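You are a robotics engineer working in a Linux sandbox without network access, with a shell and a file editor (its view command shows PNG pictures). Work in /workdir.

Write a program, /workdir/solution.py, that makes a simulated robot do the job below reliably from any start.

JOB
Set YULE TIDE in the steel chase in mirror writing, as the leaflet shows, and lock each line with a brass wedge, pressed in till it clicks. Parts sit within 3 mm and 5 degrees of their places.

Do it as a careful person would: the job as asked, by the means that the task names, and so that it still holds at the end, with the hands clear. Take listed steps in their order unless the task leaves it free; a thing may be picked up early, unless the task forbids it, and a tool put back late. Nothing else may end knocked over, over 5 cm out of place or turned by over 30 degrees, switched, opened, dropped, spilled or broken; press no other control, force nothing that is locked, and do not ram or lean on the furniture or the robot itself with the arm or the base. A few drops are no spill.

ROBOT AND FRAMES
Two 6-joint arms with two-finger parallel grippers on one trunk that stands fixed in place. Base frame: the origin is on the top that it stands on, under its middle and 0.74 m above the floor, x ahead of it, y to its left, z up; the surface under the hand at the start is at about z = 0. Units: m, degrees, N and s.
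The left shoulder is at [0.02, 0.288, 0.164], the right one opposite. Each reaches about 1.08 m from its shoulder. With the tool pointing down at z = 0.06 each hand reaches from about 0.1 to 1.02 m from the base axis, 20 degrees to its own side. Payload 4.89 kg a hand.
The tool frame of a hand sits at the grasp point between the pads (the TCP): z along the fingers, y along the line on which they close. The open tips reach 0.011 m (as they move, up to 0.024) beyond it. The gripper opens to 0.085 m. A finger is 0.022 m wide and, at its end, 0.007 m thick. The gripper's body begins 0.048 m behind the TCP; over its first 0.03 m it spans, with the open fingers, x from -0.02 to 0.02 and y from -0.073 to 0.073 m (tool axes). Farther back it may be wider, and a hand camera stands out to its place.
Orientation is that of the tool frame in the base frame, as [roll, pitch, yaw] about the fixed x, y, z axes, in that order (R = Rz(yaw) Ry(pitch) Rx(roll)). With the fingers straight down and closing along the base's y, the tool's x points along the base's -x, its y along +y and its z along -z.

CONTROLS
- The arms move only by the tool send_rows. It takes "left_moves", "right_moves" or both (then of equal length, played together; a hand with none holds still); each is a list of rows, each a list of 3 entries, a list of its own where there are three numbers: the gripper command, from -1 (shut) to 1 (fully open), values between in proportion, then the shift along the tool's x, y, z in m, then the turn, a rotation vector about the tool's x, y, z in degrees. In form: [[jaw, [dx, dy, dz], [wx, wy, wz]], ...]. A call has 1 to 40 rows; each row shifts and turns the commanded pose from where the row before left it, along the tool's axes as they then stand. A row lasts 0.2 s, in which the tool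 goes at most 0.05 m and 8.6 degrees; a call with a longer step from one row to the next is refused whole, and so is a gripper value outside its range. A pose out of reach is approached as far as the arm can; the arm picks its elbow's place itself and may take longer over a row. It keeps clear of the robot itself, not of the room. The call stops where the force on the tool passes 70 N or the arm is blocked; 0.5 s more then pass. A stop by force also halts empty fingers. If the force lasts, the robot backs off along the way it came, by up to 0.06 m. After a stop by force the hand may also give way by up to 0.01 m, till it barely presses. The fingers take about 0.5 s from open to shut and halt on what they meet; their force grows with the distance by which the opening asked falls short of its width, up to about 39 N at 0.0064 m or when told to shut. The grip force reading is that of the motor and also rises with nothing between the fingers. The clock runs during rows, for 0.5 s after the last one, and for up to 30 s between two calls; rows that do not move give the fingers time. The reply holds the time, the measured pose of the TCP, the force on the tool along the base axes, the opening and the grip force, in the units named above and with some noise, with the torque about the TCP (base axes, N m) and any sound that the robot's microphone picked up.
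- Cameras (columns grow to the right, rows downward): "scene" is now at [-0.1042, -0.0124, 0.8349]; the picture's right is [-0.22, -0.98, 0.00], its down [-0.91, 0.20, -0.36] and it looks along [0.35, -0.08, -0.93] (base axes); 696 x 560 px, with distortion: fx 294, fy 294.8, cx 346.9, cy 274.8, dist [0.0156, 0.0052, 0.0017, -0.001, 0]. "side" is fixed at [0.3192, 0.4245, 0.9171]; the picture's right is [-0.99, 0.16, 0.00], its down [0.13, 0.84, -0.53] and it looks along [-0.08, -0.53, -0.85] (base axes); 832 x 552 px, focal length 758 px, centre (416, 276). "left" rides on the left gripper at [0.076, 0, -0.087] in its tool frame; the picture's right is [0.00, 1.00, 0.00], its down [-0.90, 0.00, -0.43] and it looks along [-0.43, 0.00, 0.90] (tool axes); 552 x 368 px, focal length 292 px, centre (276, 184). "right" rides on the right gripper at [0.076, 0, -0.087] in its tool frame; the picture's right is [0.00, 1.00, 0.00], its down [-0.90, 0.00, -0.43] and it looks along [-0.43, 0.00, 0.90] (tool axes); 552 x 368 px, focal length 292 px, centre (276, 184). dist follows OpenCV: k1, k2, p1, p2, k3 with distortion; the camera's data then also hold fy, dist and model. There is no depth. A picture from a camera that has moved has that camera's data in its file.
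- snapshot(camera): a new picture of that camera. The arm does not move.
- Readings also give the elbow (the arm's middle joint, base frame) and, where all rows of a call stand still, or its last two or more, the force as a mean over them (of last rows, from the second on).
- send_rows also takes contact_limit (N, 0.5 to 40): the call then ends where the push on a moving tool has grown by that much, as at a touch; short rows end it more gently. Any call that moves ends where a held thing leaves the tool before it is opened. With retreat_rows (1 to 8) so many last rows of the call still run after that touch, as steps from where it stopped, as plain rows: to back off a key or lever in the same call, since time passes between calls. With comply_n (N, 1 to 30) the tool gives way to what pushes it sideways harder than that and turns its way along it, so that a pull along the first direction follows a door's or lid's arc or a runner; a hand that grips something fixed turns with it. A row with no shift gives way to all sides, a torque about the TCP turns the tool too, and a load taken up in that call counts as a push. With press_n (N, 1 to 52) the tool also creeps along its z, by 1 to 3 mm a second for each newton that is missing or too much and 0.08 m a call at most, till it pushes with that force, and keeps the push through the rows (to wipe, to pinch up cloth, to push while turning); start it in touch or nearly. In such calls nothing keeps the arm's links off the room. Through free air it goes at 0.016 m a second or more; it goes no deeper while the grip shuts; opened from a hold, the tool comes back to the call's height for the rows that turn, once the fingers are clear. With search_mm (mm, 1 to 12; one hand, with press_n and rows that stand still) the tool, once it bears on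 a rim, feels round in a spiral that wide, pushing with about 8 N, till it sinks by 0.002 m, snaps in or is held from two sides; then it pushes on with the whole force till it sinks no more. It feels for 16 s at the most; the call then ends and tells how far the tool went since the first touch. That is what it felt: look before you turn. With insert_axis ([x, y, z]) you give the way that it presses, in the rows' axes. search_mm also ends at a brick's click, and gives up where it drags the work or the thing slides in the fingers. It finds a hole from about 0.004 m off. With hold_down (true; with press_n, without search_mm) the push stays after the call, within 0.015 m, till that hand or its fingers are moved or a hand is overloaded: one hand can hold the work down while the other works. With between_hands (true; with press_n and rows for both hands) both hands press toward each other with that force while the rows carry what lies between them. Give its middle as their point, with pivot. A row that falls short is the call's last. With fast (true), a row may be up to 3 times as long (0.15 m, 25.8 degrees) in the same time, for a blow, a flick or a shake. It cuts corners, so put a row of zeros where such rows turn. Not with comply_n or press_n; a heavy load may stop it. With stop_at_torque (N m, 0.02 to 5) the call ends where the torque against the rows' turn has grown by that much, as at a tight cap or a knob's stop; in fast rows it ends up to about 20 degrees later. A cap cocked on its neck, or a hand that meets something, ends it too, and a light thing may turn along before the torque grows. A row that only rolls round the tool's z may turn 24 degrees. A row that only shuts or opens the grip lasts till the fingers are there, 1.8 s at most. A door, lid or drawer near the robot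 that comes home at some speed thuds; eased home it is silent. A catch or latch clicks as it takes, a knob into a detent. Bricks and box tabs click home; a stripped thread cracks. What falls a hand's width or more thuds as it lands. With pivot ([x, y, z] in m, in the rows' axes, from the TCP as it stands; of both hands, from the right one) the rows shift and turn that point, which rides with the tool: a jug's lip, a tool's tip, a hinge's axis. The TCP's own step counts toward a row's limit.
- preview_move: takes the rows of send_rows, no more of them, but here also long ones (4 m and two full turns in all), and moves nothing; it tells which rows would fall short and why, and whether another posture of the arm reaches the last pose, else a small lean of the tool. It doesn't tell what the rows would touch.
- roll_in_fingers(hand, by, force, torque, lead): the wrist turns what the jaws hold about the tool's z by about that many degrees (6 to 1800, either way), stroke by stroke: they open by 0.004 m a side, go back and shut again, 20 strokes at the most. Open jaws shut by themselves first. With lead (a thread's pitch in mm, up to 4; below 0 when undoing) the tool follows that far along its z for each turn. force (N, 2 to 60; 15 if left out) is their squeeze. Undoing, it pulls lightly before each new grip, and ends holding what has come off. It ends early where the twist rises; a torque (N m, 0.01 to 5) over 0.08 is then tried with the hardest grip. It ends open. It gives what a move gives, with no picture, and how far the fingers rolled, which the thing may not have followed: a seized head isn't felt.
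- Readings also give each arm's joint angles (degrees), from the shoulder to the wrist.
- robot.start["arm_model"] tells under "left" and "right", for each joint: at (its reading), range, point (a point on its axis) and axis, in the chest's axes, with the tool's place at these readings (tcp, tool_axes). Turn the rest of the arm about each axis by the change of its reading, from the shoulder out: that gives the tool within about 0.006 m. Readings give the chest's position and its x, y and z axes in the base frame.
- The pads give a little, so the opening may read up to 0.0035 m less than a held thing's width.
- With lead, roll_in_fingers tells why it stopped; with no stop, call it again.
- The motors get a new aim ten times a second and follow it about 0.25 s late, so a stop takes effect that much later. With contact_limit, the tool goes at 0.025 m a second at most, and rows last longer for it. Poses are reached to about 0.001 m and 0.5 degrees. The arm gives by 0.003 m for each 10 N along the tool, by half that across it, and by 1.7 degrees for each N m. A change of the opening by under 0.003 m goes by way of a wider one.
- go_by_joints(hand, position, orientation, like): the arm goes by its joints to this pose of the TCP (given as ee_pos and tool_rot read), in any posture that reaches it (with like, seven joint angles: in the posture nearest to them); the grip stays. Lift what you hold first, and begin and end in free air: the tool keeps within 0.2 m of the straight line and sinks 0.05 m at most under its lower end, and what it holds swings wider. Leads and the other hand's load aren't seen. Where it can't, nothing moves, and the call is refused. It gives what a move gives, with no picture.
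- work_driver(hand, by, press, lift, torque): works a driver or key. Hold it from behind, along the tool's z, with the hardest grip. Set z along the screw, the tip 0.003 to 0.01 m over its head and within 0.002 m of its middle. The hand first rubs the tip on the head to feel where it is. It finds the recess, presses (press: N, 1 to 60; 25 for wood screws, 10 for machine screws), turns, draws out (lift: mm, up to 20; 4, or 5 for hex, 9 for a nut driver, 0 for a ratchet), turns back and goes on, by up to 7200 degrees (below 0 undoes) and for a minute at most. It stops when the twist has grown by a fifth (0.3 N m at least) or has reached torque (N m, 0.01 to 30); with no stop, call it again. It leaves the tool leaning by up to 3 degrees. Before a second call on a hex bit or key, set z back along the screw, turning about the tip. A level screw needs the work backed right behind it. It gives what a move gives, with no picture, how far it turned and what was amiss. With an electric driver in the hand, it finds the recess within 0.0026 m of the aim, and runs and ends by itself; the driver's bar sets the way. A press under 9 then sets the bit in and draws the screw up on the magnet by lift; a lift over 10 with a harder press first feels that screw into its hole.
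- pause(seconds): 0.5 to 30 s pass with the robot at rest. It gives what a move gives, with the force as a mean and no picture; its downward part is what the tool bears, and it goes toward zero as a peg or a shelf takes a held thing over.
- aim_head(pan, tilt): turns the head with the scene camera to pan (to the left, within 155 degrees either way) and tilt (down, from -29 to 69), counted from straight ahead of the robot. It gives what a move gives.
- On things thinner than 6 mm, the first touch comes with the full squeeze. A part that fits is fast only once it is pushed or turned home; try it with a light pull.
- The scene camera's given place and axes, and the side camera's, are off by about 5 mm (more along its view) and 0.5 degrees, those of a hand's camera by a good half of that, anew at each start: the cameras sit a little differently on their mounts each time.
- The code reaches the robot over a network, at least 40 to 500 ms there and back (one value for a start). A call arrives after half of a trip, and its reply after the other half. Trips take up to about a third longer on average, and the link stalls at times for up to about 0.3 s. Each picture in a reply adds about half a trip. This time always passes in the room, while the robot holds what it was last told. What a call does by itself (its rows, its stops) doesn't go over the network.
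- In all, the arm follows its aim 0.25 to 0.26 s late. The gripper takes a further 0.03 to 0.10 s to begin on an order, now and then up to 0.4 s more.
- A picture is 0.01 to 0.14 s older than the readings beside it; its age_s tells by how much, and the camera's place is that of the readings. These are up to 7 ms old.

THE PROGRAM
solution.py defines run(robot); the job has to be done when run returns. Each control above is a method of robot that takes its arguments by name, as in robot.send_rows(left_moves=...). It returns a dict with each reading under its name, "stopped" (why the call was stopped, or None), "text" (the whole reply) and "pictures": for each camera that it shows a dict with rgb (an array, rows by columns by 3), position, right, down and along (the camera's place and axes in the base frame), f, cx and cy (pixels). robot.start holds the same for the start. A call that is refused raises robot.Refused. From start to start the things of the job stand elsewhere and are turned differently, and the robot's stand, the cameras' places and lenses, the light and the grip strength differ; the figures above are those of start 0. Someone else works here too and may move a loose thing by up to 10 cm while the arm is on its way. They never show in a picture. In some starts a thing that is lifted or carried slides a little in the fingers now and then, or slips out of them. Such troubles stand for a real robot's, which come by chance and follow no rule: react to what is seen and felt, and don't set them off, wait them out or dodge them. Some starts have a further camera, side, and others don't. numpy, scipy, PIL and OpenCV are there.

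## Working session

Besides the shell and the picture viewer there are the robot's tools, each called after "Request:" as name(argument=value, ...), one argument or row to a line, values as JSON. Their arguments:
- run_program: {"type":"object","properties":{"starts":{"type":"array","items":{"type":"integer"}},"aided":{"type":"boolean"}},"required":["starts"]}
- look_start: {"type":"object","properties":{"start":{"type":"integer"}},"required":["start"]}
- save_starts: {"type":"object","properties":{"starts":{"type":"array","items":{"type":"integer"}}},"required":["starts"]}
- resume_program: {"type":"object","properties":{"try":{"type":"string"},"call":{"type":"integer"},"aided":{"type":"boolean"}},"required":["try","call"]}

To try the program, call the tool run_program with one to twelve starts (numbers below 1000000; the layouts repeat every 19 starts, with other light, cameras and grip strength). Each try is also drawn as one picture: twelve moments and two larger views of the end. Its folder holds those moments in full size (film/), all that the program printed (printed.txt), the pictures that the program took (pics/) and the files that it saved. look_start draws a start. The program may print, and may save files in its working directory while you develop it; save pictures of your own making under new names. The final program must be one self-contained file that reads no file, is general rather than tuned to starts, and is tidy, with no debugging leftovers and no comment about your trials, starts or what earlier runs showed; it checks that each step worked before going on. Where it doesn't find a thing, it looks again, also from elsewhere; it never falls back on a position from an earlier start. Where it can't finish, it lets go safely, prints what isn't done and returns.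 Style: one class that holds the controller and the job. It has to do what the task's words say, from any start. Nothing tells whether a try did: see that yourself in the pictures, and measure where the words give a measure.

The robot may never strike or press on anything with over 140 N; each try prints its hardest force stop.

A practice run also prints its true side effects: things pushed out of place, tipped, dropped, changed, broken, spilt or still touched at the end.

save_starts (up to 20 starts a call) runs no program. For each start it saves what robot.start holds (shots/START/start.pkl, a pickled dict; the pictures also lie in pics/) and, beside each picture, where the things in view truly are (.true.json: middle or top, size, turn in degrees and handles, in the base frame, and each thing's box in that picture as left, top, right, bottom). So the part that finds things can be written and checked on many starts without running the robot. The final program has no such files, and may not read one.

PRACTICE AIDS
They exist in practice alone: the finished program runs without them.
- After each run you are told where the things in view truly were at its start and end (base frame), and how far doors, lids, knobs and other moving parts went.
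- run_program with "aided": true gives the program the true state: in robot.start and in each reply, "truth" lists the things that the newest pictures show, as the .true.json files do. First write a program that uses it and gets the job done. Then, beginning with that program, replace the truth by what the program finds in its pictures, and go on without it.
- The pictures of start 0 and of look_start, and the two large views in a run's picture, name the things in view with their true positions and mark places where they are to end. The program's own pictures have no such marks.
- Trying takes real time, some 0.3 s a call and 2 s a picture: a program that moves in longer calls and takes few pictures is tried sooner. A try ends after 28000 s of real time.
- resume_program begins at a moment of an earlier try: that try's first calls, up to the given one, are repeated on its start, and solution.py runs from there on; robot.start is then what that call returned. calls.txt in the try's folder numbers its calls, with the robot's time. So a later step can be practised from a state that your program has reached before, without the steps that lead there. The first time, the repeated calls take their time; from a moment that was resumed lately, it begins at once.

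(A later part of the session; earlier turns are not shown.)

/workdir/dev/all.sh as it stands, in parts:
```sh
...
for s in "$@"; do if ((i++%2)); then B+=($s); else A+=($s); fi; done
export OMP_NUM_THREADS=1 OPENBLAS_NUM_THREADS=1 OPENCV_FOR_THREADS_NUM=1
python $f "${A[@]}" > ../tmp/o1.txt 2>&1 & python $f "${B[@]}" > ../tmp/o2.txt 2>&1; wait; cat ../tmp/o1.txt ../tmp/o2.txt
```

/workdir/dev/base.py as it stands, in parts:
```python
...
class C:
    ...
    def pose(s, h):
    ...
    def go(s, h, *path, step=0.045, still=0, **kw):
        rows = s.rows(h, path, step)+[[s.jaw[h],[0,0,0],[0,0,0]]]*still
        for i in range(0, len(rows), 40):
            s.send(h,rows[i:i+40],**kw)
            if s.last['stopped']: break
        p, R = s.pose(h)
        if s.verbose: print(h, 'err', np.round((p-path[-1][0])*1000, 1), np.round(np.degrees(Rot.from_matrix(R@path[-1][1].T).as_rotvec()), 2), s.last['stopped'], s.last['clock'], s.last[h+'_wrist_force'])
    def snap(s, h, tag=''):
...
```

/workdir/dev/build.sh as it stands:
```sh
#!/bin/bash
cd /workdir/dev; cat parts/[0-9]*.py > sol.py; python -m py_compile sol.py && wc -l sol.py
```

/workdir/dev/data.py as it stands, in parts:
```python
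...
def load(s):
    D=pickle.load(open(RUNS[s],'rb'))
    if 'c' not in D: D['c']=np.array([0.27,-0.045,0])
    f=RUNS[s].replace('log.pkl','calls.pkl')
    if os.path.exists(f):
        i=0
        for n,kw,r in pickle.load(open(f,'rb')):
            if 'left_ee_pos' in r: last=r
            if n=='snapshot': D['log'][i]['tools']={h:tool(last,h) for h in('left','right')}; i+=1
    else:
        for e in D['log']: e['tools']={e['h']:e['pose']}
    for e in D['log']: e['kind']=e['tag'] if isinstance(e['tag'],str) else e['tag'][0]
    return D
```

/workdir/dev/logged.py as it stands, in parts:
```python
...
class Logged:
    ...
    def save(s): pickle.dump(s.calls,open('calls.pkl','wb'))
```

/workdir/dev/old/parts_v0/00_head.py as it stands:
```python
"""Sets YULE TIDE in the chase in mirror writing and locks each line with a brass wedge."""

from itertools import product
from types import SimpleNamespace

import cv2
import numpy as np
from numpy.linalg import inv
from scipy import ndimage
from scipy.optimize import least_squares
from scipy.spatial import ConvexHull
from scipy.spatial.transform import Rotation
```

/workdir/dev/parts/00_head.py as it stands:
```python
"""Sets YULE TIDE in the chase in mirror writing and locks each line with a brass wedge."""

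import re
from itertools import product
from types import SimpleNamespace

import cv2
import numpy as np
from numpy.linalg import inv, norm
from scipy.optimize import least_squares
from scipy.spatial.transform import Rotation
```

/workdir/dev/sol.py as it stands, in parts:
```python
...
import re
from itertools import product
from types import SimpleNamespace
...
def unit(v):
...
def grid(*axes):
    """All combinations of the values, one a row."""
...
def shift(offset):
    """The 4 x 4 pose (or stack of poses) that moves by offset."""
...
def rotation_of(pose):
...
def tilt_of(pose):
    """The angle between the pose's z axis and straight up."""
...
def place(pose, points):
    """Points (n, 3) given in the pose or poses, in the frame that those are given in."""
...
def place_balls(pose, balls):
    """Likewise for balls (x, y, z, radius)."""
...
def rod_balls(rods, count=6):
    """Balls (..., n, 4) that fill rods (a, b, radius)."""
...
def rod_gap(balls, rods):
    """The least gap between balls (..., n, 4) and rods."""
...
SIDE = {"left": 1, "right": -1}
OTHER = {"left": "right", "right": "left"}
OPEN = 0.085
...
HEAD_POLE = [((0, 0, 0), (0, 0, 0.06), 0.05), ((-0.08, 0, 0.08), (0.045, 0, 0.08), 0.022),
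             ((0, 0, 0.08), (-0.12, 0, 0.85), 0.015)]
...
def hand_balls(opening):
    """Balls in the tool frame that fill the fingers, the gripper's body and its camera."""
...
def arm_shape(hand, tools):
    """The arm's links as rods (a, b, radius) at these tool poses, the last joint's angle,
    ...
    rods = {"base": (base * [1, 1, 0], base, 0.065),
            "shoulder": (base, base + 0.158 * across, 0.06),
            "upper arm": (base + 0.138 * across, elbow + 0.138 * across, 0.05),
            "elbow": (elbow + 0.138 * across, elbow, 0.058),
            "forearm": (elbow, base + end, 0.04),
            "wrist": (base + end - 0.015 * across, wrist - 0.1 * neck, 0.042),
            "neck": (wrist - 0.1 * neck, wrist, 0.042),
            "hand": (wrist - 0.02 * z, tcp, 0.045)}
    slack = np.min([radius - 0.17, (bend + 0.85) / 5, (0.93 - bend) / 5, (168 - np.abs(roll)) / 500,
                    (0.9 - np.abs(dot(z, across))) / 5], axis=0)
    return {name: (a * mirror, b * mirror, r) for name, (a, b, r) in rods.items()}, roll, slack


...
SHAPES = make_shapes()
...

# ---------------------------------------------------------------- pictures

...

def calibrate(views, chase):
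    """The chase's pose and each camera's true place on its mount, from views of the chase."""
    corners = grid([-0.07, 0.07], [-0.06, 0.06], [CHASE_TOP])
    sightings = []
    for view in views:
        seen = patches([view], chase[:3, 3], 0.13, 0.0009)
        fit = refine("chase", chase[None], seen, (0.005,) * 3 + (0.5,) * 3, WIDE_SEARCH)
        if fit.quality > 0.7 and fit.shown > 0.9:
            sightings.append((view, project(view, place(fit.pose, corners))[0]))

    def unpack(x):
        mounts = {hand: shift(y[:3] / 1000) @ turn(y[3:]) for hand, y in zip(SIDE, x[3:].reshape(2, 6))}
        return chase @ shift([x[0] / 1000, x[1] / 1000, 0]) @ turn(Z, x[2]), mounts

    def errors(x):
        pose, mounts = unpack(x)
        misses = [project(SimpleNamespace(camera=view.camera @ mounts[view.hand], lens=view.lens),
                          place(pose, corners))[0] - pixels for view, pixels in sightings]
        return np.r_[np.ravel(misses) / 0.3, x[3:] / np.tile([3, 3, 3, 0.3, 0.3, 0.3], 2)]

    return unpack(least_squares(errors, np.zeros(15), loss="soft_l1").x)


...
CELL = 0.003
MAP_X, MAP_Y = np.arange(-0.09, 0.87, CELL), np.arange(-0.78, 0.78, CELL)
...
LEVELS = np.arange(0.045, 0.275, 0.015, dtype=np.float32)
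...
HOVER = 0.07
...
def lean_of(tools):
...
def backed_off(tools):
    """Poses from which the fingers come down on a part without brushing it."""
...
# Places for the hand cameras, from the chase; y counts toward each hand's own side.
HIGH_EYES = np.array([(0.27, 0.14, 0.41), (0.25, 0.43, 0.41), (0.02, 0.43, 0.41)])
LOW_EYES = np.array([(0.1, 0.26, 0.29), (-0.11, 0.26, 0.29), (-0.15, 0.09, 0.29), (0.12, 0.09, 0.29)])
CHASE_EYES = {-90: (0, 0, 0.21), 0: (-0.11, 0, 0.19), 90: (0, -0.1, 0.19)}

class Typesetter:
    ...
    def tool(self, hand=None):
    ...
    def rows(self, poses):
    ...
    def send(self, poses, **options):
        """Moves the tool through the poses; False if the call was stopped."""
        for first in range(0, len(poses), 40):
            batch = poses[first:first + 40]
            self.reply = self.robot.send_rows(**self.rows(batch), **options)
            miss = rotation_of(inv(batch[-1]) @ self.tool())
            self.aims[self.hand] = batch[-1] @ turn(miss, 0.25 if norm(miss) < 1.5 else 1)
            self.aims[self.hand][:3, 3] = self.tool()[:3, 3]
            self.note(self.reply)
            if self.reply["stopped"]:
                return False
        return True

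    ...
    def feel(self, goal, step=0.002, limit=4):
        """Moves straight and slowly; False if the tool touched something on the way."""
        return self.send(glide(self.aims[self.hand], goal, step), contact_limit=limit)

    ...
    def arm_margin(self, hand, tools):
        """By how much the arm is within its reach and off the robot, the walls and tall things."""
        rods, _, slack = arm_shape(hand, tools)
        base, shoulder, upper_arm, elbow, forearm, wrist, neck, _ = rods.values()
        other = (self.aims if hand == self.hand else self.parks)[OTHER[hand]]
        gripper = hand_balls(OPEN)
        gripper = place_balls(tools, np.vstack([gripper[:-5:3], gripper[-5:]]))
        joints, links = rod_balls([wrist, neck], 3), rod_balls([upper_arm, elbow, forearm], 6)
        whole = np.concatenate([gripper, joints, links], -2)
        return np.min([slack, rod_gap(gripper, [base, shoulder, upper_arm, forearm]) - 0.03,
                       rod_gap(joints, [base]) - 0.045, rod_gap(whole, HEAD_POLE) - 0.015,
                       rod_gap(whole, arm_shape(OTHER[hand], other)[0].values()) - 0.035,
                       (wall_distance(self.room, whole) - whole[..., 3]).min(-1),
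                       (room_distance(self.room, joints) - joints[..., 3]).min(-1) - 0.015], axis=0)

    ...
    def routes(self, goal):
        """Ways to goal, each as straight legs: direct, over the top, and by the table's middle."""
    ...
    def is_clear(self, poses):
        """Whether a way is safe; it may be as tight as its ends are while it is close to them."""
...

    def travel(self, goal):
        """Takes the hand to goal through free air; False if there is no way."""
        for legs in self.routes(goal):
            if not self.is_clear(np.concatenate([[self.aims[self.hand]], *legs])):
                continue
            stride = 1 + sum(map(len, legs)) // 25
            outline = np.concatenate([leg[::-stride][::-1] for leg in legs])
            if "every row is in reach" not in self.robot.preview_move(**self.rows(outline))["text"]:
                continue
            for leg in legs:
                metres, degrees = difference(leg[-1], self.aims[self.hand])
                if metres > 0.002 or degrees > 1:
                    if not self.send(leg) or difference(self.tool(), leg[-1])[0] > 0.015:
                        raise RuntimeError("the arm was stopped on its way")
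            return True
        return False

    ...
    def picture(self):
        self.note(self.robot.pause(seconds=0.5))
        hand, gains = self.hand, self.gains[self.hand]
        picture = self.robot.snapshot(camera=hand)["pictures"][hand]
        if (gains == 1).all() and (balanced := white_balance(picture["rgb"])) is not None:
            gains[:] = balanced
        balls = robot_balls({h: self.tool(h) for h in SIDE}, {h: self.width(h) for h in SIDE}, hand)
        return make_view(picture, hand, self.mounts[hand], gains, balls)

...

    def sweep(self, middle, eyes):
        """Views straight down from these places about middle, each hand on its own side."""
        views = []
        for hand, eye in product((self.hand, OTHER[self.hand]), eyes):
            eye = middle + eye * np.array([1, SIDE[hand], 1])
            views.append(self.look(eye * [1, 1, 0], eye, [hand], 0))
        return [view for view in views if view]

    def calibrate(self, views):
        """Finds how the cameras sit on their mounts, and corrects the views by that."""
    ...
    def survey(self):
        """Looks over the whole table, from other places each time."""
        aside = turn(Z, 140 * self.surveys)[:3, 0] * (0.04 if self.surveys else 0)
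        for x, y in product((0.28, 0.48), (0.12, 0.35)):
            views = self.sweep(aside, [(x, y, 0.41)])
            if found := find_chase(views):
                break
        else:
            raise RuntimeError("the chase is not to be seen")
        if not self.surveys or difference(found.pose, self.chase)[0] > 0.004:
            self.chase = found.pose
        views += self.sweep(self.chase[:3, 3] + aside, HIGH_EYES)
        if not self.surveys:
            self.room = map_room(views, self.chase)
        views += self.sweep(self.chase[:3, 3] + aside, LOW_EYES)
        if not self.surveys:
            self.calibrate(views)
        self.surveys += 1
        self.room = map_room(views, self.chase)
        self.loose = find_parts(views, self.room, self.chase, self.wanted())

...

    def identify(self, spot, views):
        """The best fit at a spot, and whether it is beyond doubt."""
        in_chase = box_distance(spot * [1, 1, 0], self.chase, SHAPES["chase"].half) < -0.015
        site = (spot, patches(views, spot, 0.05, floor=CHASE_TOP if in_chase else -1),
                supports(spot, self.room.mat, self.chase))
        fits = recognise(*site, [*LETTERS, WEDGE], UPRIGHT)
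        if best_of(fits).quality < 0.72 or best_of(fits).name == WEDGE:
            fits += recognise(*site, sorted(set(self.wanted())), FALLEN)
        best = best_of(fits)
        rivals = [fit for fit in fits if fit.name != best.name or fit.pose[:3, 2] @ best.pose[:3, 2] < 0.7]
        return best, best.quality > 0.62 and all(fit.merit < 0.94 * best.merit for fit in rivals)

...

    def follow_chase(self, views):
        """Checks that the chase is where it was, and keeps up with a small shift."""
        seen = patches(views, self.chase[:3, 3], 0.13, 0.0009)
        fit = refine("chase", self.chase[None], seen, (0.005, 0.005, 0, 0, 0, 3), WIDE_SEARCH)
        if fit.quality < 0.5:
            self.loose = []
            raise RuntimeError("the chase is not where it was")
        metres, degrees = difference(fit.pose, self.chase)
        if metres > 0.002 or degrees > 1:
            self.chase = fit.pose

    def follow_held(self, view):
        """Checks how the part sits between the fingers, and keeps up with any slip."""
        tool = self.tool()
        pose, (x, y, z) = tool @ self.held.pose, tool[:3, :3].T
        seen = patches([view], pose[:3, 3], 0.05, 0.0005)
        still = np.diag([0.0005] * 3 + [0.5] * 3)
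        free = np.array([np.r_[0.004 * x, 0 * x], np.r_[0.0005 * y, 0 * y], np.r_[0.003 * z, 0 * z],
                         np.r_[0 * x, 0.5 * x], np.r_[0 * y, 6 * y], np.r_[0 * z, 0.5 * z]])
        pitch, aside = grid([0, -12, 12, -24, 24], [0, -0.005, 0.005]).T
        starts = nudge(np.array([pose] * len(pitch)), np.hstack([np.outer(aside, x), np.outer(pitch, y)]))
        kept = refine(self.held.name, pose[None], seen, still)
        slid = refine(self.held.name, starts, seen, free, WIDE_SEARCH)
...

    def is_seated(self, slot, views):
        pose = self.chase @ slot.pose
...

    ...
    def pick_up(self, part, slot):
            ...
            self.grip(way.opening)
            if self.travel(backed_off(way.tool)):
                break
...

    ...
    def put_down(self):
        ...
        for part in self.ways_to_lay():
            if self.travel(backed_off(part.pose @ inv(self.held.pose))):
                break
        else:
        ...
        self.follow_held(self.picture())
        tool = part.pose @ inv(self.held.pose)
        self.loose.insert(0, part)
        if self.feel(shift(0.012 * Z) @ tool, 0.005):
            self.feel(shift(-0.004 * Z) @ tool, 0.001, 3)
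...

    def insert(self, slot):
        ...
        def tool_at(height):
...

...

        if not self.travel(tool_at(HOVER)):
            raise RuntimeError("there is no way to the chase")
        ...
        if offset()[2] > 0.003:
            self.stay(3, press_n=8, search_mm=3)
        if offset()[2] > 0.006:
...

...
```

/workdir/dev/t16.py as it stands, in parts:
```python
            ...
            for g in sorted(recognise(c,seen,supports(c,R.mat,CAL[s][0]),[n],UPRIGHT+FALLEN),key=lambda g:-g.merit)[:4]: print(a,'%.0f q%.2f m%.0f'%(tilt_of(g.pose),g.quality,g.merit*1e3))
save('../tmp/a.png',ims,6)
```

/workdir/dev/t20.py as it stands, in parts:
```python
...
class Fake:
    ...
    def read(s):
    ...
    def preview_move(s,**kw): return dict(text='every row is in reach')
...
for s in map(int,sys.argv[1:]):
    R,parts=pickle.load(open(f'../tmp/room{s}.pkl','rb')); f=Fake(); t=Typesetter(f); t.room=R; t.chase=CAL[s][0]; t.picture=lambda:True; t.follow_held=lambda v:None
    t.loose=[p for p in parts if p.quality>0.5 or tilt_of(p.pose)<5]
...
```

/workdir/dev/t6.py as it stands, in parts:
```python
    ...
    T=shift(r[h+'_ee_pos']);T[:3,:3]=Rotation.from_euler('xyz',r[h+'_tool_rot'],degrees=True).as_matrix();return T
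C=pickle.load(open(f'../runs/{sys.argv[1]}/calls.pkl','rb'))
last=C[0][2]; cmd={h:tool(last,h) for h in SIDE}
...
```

```bash
cd /workdir/dev; cat > t21.py <<'EOF'
from lib import *
import collections,re
S=pickle.load(open('../tmp/pvS.pkl','rb'))
def T(p,R): M=shift(p); M[:3,:3]=R; return M
def terms(h,tools,other):
    rods,roll,slack=arm_shape(h,tools)
    base,shoulder,upper,elbow,fore,wrist,neck,_=rods.values()
    g=hand_balls(OPEN); g=place_balls(tools,np.vstack([g[:-5:3],g[-5:]]))
    joints,links=rod_balls([wrist,neck],3),rod_balls([upper,elbow,fore],6); whole=np.concatenate([g,joints,links],-2)
    a=unit(upper[1]-upper[0]); b=unit(fore[1]-fore[0])
    return dict(gbase=rod_gap(g,[base]),gsh=rod_gap(g,[shoulder]),gup=rod_gap(g,[upper]),gfore=rod_gap(g,[fore]),jbase=rod_gap(joints,[base]),jsh=rod_gap(joints,[shoulder]),jup=rod_gap(joints,[upper]),pole=rod_gap(whole,HEAD_POLE),other=rod_gap(whole,arm_shape(OTHER[h],other)[0].values())),np.degrees(np.arccos(a@b))
if __name__=='__main__':
  res=collections.defaultdict(list)
  for d in S:
    t,el=terms(d['h'],T(d['p'],d['R']),T(*d['other'])); k=min(t,key=t.get)
    res[(d['kind'],d['why'][15:],k)].append((t[k],el,norm(d['p'][:2]-[0.06,0.42*SIDE[d['h']]]),d['p'][2]))
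  for k in sorted(res):
    a=np.array(res[k]); print(k,len(a),'gap',np.percentile(a[:,0],[0,25,50,75,100]).round(3),'elbow',np.percentile(a[:,1],[0,50,100]).round(0),'r',np.percentile(a[:,2],[0,50,100]).round(2),'z',np.percentile(a[:,3],[0,50,100]).round(2))
  D=pickle.load(open('../runs/005_start0/pv.pkl','rb')); cnt=collections.Counter()
  for d in D:
    m=re.search(r'\(row (\d): ([^;]*); short by ([\d.]+) m and ([\d.]+)',d['t']); cnt[(d['kind'],m.group(1),m.group(2)) if m else (d['kind'],d['t'][:40])]+=1
  for k in sorted(cnt): print(k,cnt[k])
EOF
python t21.py
```

```text
(0, "eet the robot's body", 'gbase') 18 gap [0.001 0.01  0.024 0.034 0.054] elbow [137. 152. 159.] r [0.1  0.13 0.17] z [0.03 0.07 0.2 ]
(0, "eet the robot's body", 'gfore') 3 gap [0.016 0.017 0.018 0.019 0.02 ] elbow [157. 159. 159.] r [0.14 0.15 0.18] z [0.03 0.04 0.1 ]
(0, "eet the robot's body", 'gsh') 127 gap [-0.008  0.014  0.023  0.03   0.058] elbow [130. 152. 159.] r [0.11 0.18 0.25] z [0.03 0.1  0.2 ]
(0, "eet the robot's body", 'jbase') 44 gap [0.046 0.046 0.047 0.048 0.049] elbow [159. 159. 159.] r [0.17 0.24 0.25] z [0.03 0.04 0.04]
(0, "eet the robot's body", 'pole') 5 gap [-0.032 -0.025 -0.015  0.009  0.026] elbow [137. 140. 140.] r [0.17 0.18 0.2 ] z [0.2 0.2 0.2]
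(1, 'eet the other arm', 'other') 10 gap [0.011 0.014 0.016 0.019 0.025] elbow [55. 90. 98.] r [0.55 0.63 0.66] z [0.03 0.04 0.2 ]
(1, "eet the robot's body", 'gsh') 1 gap [0.045 0.045 0.045 0.045 0.045] elbow [159. 159. 159.] r [0.26 0.26 0.26] z [0.03 0.03 0.03]
(1, "eet the robot's body", 'jbase') 2 gap [0.044 0.044 0.044 0.044 0.045] elbow [159. 159. 159.] r [0.39 0.39 0.4 ] z [0.03 0.06 0.1 ]
(1, "eet the robot's body", 'pole') 96 gap [-0.02  -0.01  -0.005 -0.001  0.017] elbow [112. 133. 158.] r [0.34 0.42 0.5 ] z [0.03 0.04 0.2 ]
(2, 'eet the other arm', 'other') 158 gap [-0.011  0.009  0.015  0.021  0.049] elbow [ 39.  91. 127.] r [0.56 0.68 0.87] z [0.03 0.1  0.2 ]
(2, 'eet the other arm', 'pole') 4 gap [-0.     0.016  0.027  0.031  0.032] elbow [ 47.  85. 123.] r [0.59 0.73 0.85] z [0.03 0.07 0.2 ]
(2, "eet the robot's body", 'other') 13 gap [0.019 0.024 0.027 0.033 0.038] elbow [39. 73. 87.] r [0.78 0.84 0.85] z [0.03 0.04 0.04]
(2, "eet the robot's body", 'pole') 2 gap [-0.011 -0.001  0.009  0.018  0.028] elbow [ 42.  82. 123.] r [0.58 0.72 0.87] z [0.03 0.12 0.2 ]
(0, '3', 'joint 6 at its end (1 is at the shoulder)') 6
(0, '3', "the arm would meet the robot's body") 5
(0, '4', 'joint 6 at its end (1 is at the shoulder)') 12
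(0, '4', "the arm would meet the robot's body") 197
(1, '3', 'joint 6 at its end (1 is at the shoulder)') 4
(1, '3', 'the arm would meet the other arm') 37
(1, '3', "the arm would meet the robot's body") 38
(1, '4', 'joint 6 at its end (1 is at the shoulder)') 3
(1, '4', 'the arm would meet the other arm') 10
(1, '4', "the arm would meet the robot's body") 99
(1, 'every row is in reach') 29
(2, '3', 'joint 3 at its end (1 is at the shoulder)') 1
(2, '3', 'the arm is stretched') 1
(2, '3', 'the arm would meet the other arm') 37
(2, '3', "the arm would meet the robot's body") 3
(2, '4', 'joint 3 at its end (1 is at the shoulder)') 1
(2, '4', 'the arm would meet the other arm') 162
(2, '4', "the arm would meet the robot's body") 15
```

```bash
cd /workdir/dev; cat > t22.py <<'EOF'
from lib import *
ims=[]
for s in map(int,sys.argv[1:]):
    R,parts=pickle.load(open(f'../tmp/room{s}.pkl','rb'))
    H=((R.spans==0)*LEVELS).max(-1)
    im=cv2.applyColorMap(np.uint8(H/0.27*255),cv2.COLORMAP_TURBO)[...,::-1].copy(); im[H==0]=255
    im=cv2.resize(im,None,fx=2,fy=2,interpolation=0)
    px=lambda p:np.int32(np.round((p[:,1::-1]-[MAP_Y[0],MAP_X[0]])/CELL*2+0.5))
    for p in parts:
        c=place(p.pose,grid([-1,1],[-1,1],[-1,1])*SHAPES[p.name].half); cv2.polylines(im,[cv2.convexHull(px(c))],True,(0,0,0))
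    cv2.polylines(im,[cv2.convexHull(px(place(R.mat.pose,grid([-1,1],[-1,1],[0])*R.mat.half)))],True,(0,150,0))
    im=im[::-1,::-1][40:,60:-60].copy(); cv2.putText(im,str(s),(10,30),0,1,(0,0,0),2); ims.append(im)
save('../tmp/a.png',ims,2)
EOF
python t22.py 3 4 6 7
```

```text
(no output)
```

View /workdir/tmp/a.png

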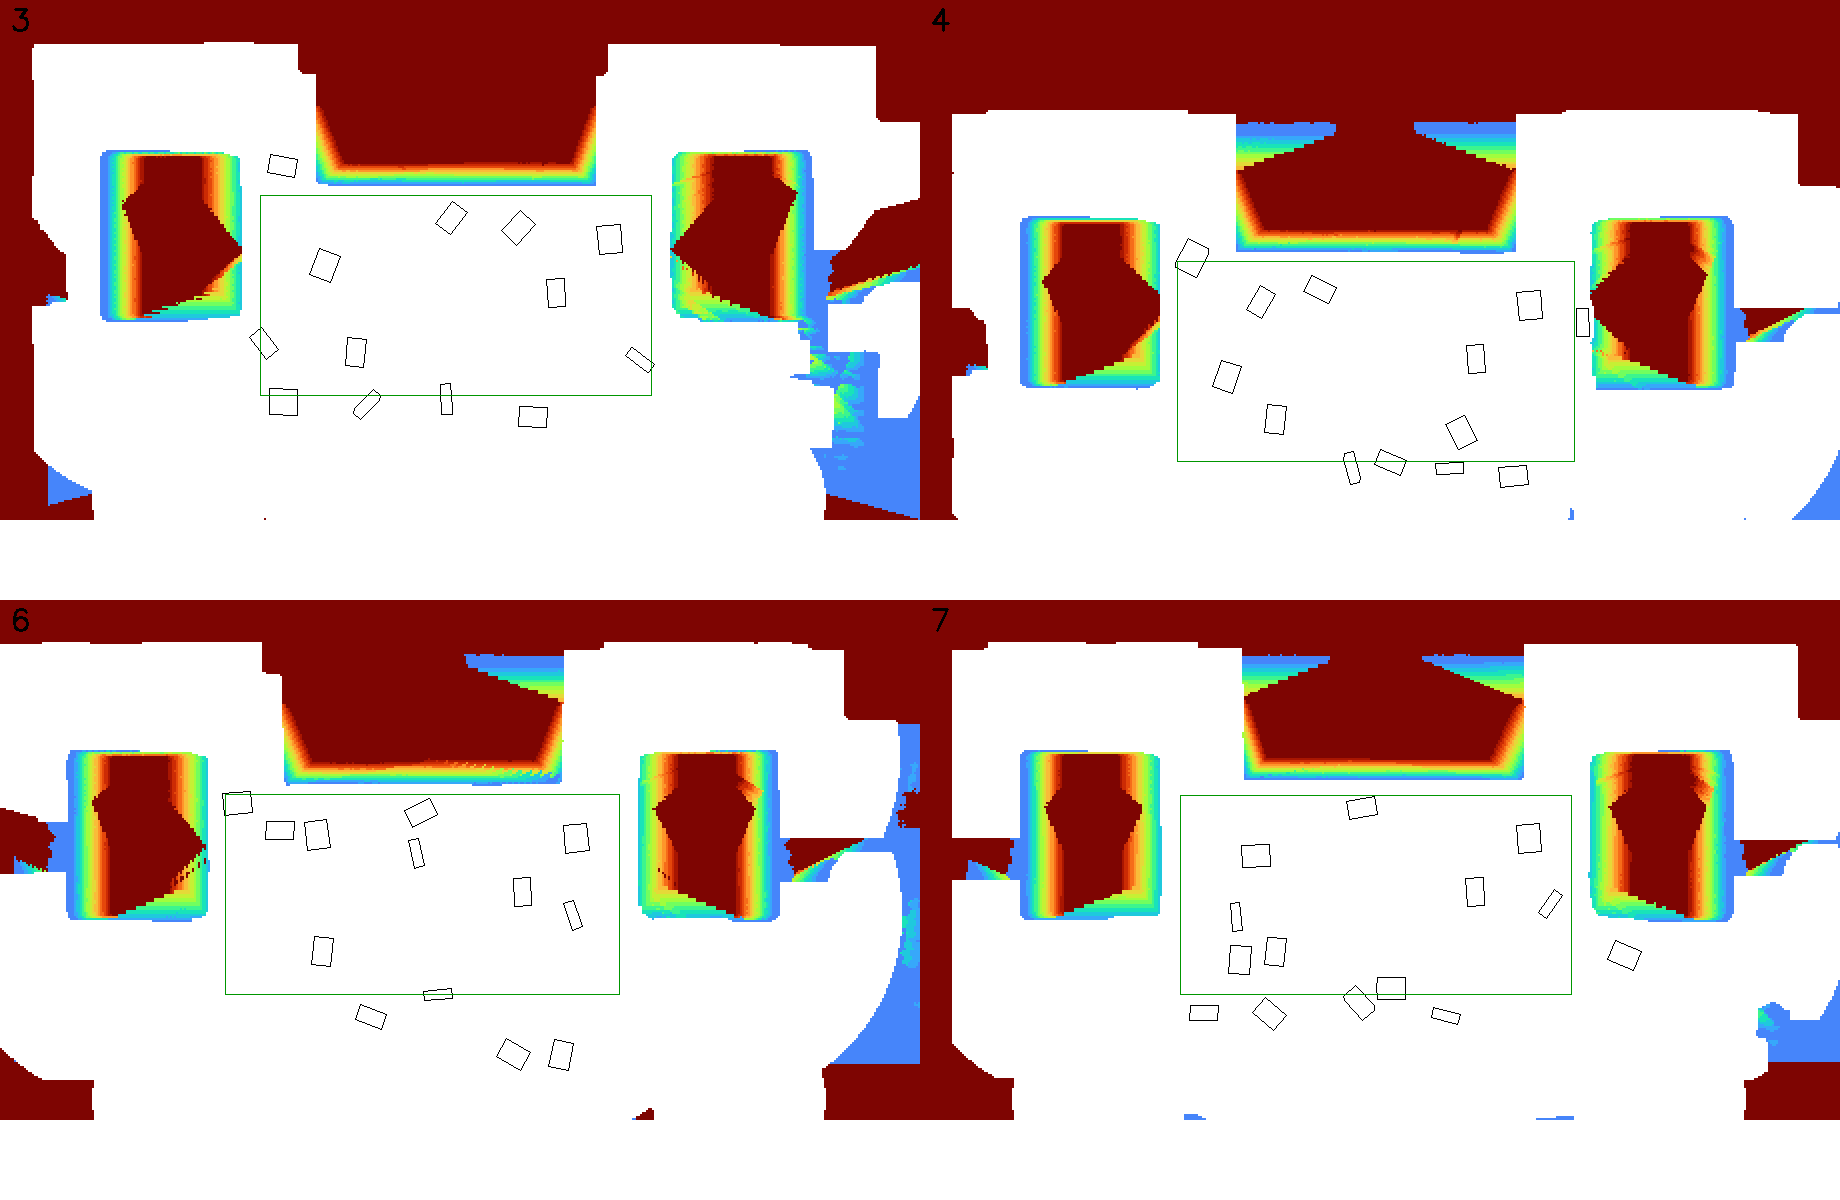

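```bash
cd /workdir/dev
python - <<'EOF'
p='/workdir/dev/parts/20_robot.py'; s=open(p).read()
s=s.replace("[radius - 0.17, (bend + 0.85) / 5,","[radius - 0.16, bend + 0.925,")
open(p,'w').write(s)
p='/workdir/dev/parts/60_controller.py'; s=open(p).read()
s=s.replace('''rod_gap(gripper, [base, shoulder, upper_arm, forearm]) - 0.03,
                       rod_gap(joints, [base]) - 0.045, rod_gap(whole, HEAD_POLE) - 0.015,
                       rod_gap(whole, arm_shape(OTHER[hand], other)[0].values()) - 0.035,''','''rod_gap(gripper, [base, shoulder, upper_arm, forearm]) - 0.025,
                       rod_gap(whole, HEAD_POLE) - 0.005,
                       rod_gap(whole, arm_shape(OTHER[hand], other)[0].values()) - 0.03,''')
a=s.index("HIGH_EYES = "); b=s.index("CHASE_EYES = ")
s=s[:a]+'''# Each row: where it is, the spot that it looks at, and the way that the hand faces.
HIGH_LOOKS = [((0.24, 0.14, 0.41), (0.24, 0.14, 0), 0), ((0.2, 0.42, 0.41), (0.2, 0.42, 0), 0)]
SLANT_LOOKS = [((0.33, 0.1, 0.39), (0.12, 0.1, 0), 180), ((0.33, 0.47, 0.37), (0.03, 0.38, 0), 195),
               ((0.13, 0.54, 0.37), (0.13, 0.24, 0), -90), ((-0.02, 0.36, 0.37), (0.28, 0.42, 0), 10)]
LOW_LOOKS = [((x, y, 0.29), (x, y, 0), 0) for x, y in ((0.1, 0.26), (-0.11, 0.28), (-0.15, 0.09), (0.12, 0.09))]
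'''+s[b:]
a=s.index("    def sweep("); b=s.index("    def calibrate(")
s=s[:a]+'''    def sweep(self, middle, looks):
        """Views from these places about middle, each hand on its own side."""
        views = []
        for hand, (eye, target, yaw) in product((self.hand, OTHER[self.hand]), looks):
            side = np.array([1, SIDE[hand], 1])
            views.append(self.look(middle + side * target, middle + side * eye, [hand], SIDE[hand] * yaw))
        return [view for view in views if view]

'''+s[b:]
s=s.replace("views = self.sweep(aside, [(x, y, 0.41)])","views = self.sweep(aside, [((x, y, 0.41), (x, y, 0), 0)])")
s=s.replace("aside, HIGH_EYES)","aside, HIGH_LOOKS)").replace("self.chase[:3, 3] + aside, LOW_EYES)","self.chase[:3, 3] + aside, SLANT_LOOKS + LOW_LOOKS)")
# preview the last step too
s=s.replace('''    def travel(self, goal):
        """Takes the hand to goal through free air; False if there is no way."""
        for legs in self.routes(goal):
            if not self.is_clear(np.concatenate([[self.aims[self.hand]], *legs])):
                continue
            stride = 1 + sum(map(len, legs)) // 25
            outline = np.concatenate([leg[::-stride][::-1] for leg in legs])
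            if "every row is in reach" not in self.robot.preview_move(**self.rows(outline))["text"]:
                continue
''','''    def travel(self, goal, *beyond):
        """Takes the hand to goal through free air; False if there is no way, or if the arm could
        not go on from there to the poses beyond."""
        clear = (legs for legs in self.routes(goal) if self.is_clear(np.concatenate([[self.aims[self.hand]], *legs])))
        for legs in islice(clear, 4):
            stride = 1 + sum(map(len, legs)) // 25
            outline = np.array([pose for leg in legs for pose in leg[::-stride][::-1]] + list(beyond))
            if "every row is in reach" not in self.robot.preview_move(**self.rows(outline))["text"]:
                continue
''')
s=s.replace("if self.travel(backed_off(way.tool)):","if self.travel(backed_off(way.tool), way.tool):")
s=s.replace('''            if self.travel(backed_off(part.pose @ inv(self.held.pose))):
''','''            tool = part.pose @ inv(self.held.pose)
            if self.travel(backed_off(tool), tool):
''')
s=s.replace("if not self.travel(tool_at(HOVER)):","if not self.travel(tool_at(HOVER), tool_at(0)):")
open(p,'w').write(s)
p='/workdir/dev/parts/00_head.py'; s=open(p).read()
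s=s.replace("from itertools import product","from itertools import islice, product")
open(p,'w').write(s)
EOF
./build.sh
cat > devrun.py <<'EOF'
"""dev only: runs sol.py with a log of calls and a trace of what it decides"""
import sys,pickle,time,traceback,os,zlib
os.environ.setdefault('OMP_NUM_THREADS','1'); os.environ.setdefault('OPENBLAS_NUM_THREADS','1')
sys.path.insert(0,'/workdir/dev')
import sol
from sol import *
cv2.setNumThreads(1)
np.set_printoptions(suppress=True,precision=4,linewidth=170)
class Logged:
    def __init__(s,robot):
        s._r=robot; s.start=robot.start; s.Refused=robot.Refused; s.n=0; s.truth=None; s.f=open('calls.pkl','wb'); s.put('start',{},{k:v for k,v in robot.start.items() if k!='pictures'})
    def put(s,*a): pickle.dump(a,s.f); s.f.flush()
    def __getattr__(s,n):
        f=getattr(s._r,n)
        def g(**kw):
            r=f(**kw); s.n+=1; s.put(n,kw,r)
            if n=='snapshot' and r.get('truth'): s.truth=r['truth']
            if n=='preview_move' and 'every row' not in r['text']: say('preview:',r['text'][:150])
            if n=='send_rows':
                if r['stopped'] and 'contact_limit' not in kw: say('stopped:',str(r['stopped'])[:110])
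                for l in r['text'].split('\n'):
                    if 'heard' in l or 'leant' in l: say('text:',l[:150])
            return r
        return g
def read_log(p):
    L=[]
    with open(p,'rb') as f:
        while True:
            try: L.append(pickle.load(f))
            except EOFError: return L
class Replay:
    Refused=KeyError
    def __init__(s,p,stop=None): s.L=read_log(p); s.start=s.L[0][2]; s.n=0; s.truth=None; s.stop=stop
    def __getattr__(s,n):
        def g(**kw):
            s.n+=1
            if s.n>=len(s.L) or s.n==s.stop: raise EOFError('end of log')
            m,k,r=s.L[s.n]
            if m!=n: raise EOFError(f'diverged at {s.n}: {m} vs {n}')
            if n=='snapshot' and r.get('truth'): s.truth=r['truth']
            return r
        return g
ROBOT=None; OUT=None
def say(*a): print('[%d]'%ROBOT.n,*a,file=OUT,flush=True)
def name_of(t):
    n=t['name']; return 'wedge' if 'wedge' in n else n.split()[1].upper() if 'block' in n else 'chase' if 'chase' in n else None
def versus(name,pose):
    T=[t for t in ROBOT.truth or [] if name_of(t) not in(None,'chase')]
    if not T: return ''
    t=min(T,key=lambda t:norm(t['centre']-pose[:3,3])); dy=(np.degrees(np.arctan2(pose[1,0],pose[0,0]))-t['yaw']+90)%180-90
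    return '| true %s t%d err %s dyaw %.1f'%(name_of(t),t['tilt'],((pose[:3,3]-t['centre'])*1e3).round(1),dy)
_refine=sol.refine
def traced(name,starts,seen,doubt,*a):
    fit=_refine(name,starts,seen,doubt,*a); who=sys._getframe(1).f_code.co_name
    if who in('pick_up','follow_held','follow_chase','is_seated','confirm'):
        d=inv(starts[0])@fit.pose
        if who!='is_seated' or fit.quality<0.62 or norm(d[:3,3])>0.0013 or norm(rotation_of(d))>2:
            say('   ',who,name,'q%.2f'%fit.quality,'d',(d[:3,3]*1e3).round(1),rotation_of(d).round(1),versus(name,fit.pose) if who=='follow_held' else '')
    return fit
sol.refine=traced
class Dev(Typesetter):
    only_survey=False
    def survey(s):
        t=time.process_time(); super().survey()
        say('SURVEY',s.surveys,'cpu %.0f'%(time.process_time()-t),'chase',s.chase[:2,3],'%.2f'%rotation_of(s.chase)[2],' '.join('%s(%.0f,%.0f t%.0f q%.2f)'%(p.name,*p.pose[:2,3]*1e3,tilt_of(p.pose),p.quality) for p in s.loose))
        if OUT.name=='trace.txt': pickle.dump((s.room,s.loose,s.chase,s.mounts),open('room%d.pkl'%s.surveys,'wb'))
        if s.only_survey: raise EOFError('survey only')
    def look(s,target,eye,*a):
        v=super().look(target,eye,*a)
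        if v is None or norm(v.camera[:3,3]-eye)>0.07: say('    look from',np.round(eye,2),'->',v and v.camera[:3,3].round(2))
        return v
    def identify(s,spot,views):
        p,sure=super().identify(spot,views)
        say('  identify',len(views),p.name,'t%.0f q%.2f'%(tilt_of(p.pose),p.quality),'sure' if sure else 'unsure',p.pose[:3,3].round(3),{k:round(float(v),2) for k,v in p.odds.items() if v>0.8 and k!=p.name},versus(p.name,p.pose))
        return p,sure
    def ways_to_take(s,part,slot=None):
        top=sys._getframe(1).f_code.co_name=='pick_up'
        for way in super().ways_to_take(part,slot):
            G=inv(way.pose)@way.tool
            if top: say('  way %s %s c%.1f %s lean%.0f ax%d sp%.0f'%(part.name,way.hand,way.cost,'SET' if way.slot else 'shift',lean_of(way.tool),np.abs(G[:3,1]).argmax(),(way.opening-way.width)*1e3))
            yield way
    def send(s,poses,**kw):
        ok=super().send(poses,**kw)
        if s.slot is not None and s.held and ('press_n' in kw or kw.get('contact_limit') and (not ok or s.tool()[2,3]<0.055)) or 'press_n' in kw:
            o=(inv(s.chase@s.slot.pose)@s.tool()@(s.held.pose if s.held else np.eye(4)))
            say('    ','search' if 'search_mm' in kw else 'press' if 'press_n' in kw else 'feel',ok,(o[:3,3]*1e3).round(1),rotation_of(o).round(1) if s.held else '',s.reply[s.hand+'_wrist_force'],str(s.reply['stopped'] or '')[:90] if 'press_n' in kw else '')
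        return ok
    slot=None
    def insert(s,slot):
        s.slot=slot; say('INSERT',slot.name,s.hand,'clock %.0f'%s.reply['clock']); super().insert(slot)
    def step(s):
        s.slot=None
        try: super().step()
        except RuntimeError as e: say('SETBACK',e); raise
    def put_down(s):
        super().put_down(); p=s.loose[0]; say('LAID',p.name,p.pose[:3,3].round(3),'t%.0f lean%.0f'%(tilt_of(p.pose),lean_of(s.tool())))
def run(robot,only_survey=False):
    global ROBOT,OUT
    ROBOT=Logged(robot); OUT=open('trace.txt','w'); t=Dev(ROBOT); t.only_survey=only_survey; t0=time.time()
    try: t.run()
    except EOFError: pass
    except Exception: print(traceback.format_exc()[-1200:])
    print('calls',ROBOT.n,'clock',t.reply['clock'],'real %.0f cpu %.0f'%(time.time()-t0,time.process_time()))
def replay(folder,stop=None,cls=Dev,quiet=False):
    global ROBOT,OUT
    ROBOT=Replay(folder+'/calls.pkl',stop); OUT=open('/dev/null','w') if quiet else sys.stdout; t=cls(ROBOT)
    try: t.run()
    except EOFError as e: print(e)
    return t
EOF
cat > ../solution.py <<'EOF'
import sys
sys.path.insert(0,'/workdir/dev')
import devrun
def run(robot): devrun.run(robot)
EOF
df -h /workdir | tail -1
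```

```text
1332 sol.py
/dev/vda        252G  3.1G   79G   4% /
```

Request:
run_program(
  starts=[14],
  aided=true,
)

```text
start 14: the program ran to its end; ended at 1351 s after 914 calls; force stops 0; side effects: ty i1 is still touched; picture: runs/013_start14/film.png
truly, at the start (base frame, m): letter y block middle [0.349, 0.172, 0.021], turned 20.0 degrees; letter u block middle [0.152, -0.204, 0.012], turned -132.0 degrees; letter l block middle [0.41, 0.145, 0.021], turned -126.0 degrees; letter e block middle [0.467, -0.088, 0.021], turned 108.0 degrees; letter t block middle [0.479, 0.094, 0.021], turned 110.0 degrees; letter i block middle [0.343, 0.291, 0.021], turned 171.0 degrees; letter d block middle [0.274, 0.267, 0.021], turned 179.0 degrees; letter e block middle [0.22, 0.148, 0.021], turned 99.0 degrees; brass wedge middle [0.247, -0.233, 0.019], turned -53.0 degrees; brass wedge middle [0.223, -0.14, 0.019], turned -19.0 degrees; type leaflet middle [0.625, 0.005, 0.133], turned -90.0 degrees; red t-shirt middle [0.45, 0.429, 0.039]; letter v block middle [0.45, -0.225, 0.021], turned -85.0 degrees; white shirt tray middle [0.455, 0.425, 0.025], turned -90.0 degrees; letter f block middle [0.37, -0.145, 0.021], turned -87.0 degrees; type project board middle [0.365, 0.005, 0.005], turned -90.0 degrees
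truly, at the end (base frame, m): letter y block middle [0.354, -0.045, 0.024], turned -90.0 degrees; letter u block middle [0.354, -0.013, 0.024], turned -90.0 degrees; letter l block middle [0.354, 0.014, 0.024], turned -90.0 degrees; letter e block middle [0.354, 0.04, 0.024], turned -90.0 degrees; letter t block middle [0.286, -0.041, 0.024], turned -90.0 degrees; letter i block middle [0.361, 0.245, 0.022], turned 60.0 degrees; letter d block middle [0.274, 0.267, 0.021], turned 179.0 degrees; letter e block middle [0.22, 0.148, 0.021], turned 99.0 degrees; brass wedge middle [0.247, -0.233, 0.019], turned -53.0 degrees; brass wedge middle [0.354, 0.063, 0.022], turned 90.0 degrees; letter p block middle [0.28, 0.155, 0.021], turned -96.0 degrees; red t-shirt middle [0.45, 0.429, 0.039]; white shirt tray middle [0.455, 0.425, 0.025], turned -90.0 degrees; type project board middle [0.365, 0.005, 0.005], turned -90.0 degrees; steel type chase middle [0.32, 0.005, 0.016], turned -90.0 degrees; blue t-shirt middle [0.459, -0.41, 0.038]
Setback: the chase is not where it was.
Setback: something lies on the spot.
Setback: the chase is not where it was.
Setback: something is in the I's way.
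Setback: something lies on the spot.
Setback: something lies on the spot.
Setback: something lies on the spot.
Setback: something lies on the spot.
Traceback (most recent call last):
  File "/workdir/dev/devrun.py", line 100, in run
    try: t.run()
         ~~~~~^^
  File "/workdir/dev/sol.py", line 1326, in run
    self.free_hand()
    ~~~~~~~~~~~~~~^^
  File "/workdir/dev/sol.py", line 1297, in free_hand
    self.put_down()
    ~~~~~~~~~~~~~^^
  File "/workdir/dev/devrun.py", line 96, in put_down
    super().put_down(); p=s.loose[0]; say('LAID',p.name,p.pose[:3,3].round(3),'t%.0f lean%.0f'%(tilt_of(p.pose),lean_of(s.tool())))
    ~~~~~~~~~~~~~~~~^^
  File "/workdir/dev/sol.py", line 1243, in put_down
    raise RuntimeError("something lies on the spot")
RuntimeError: something lies on the spot

calls 914 clock 1350.8 real 1718 cpu 194
```

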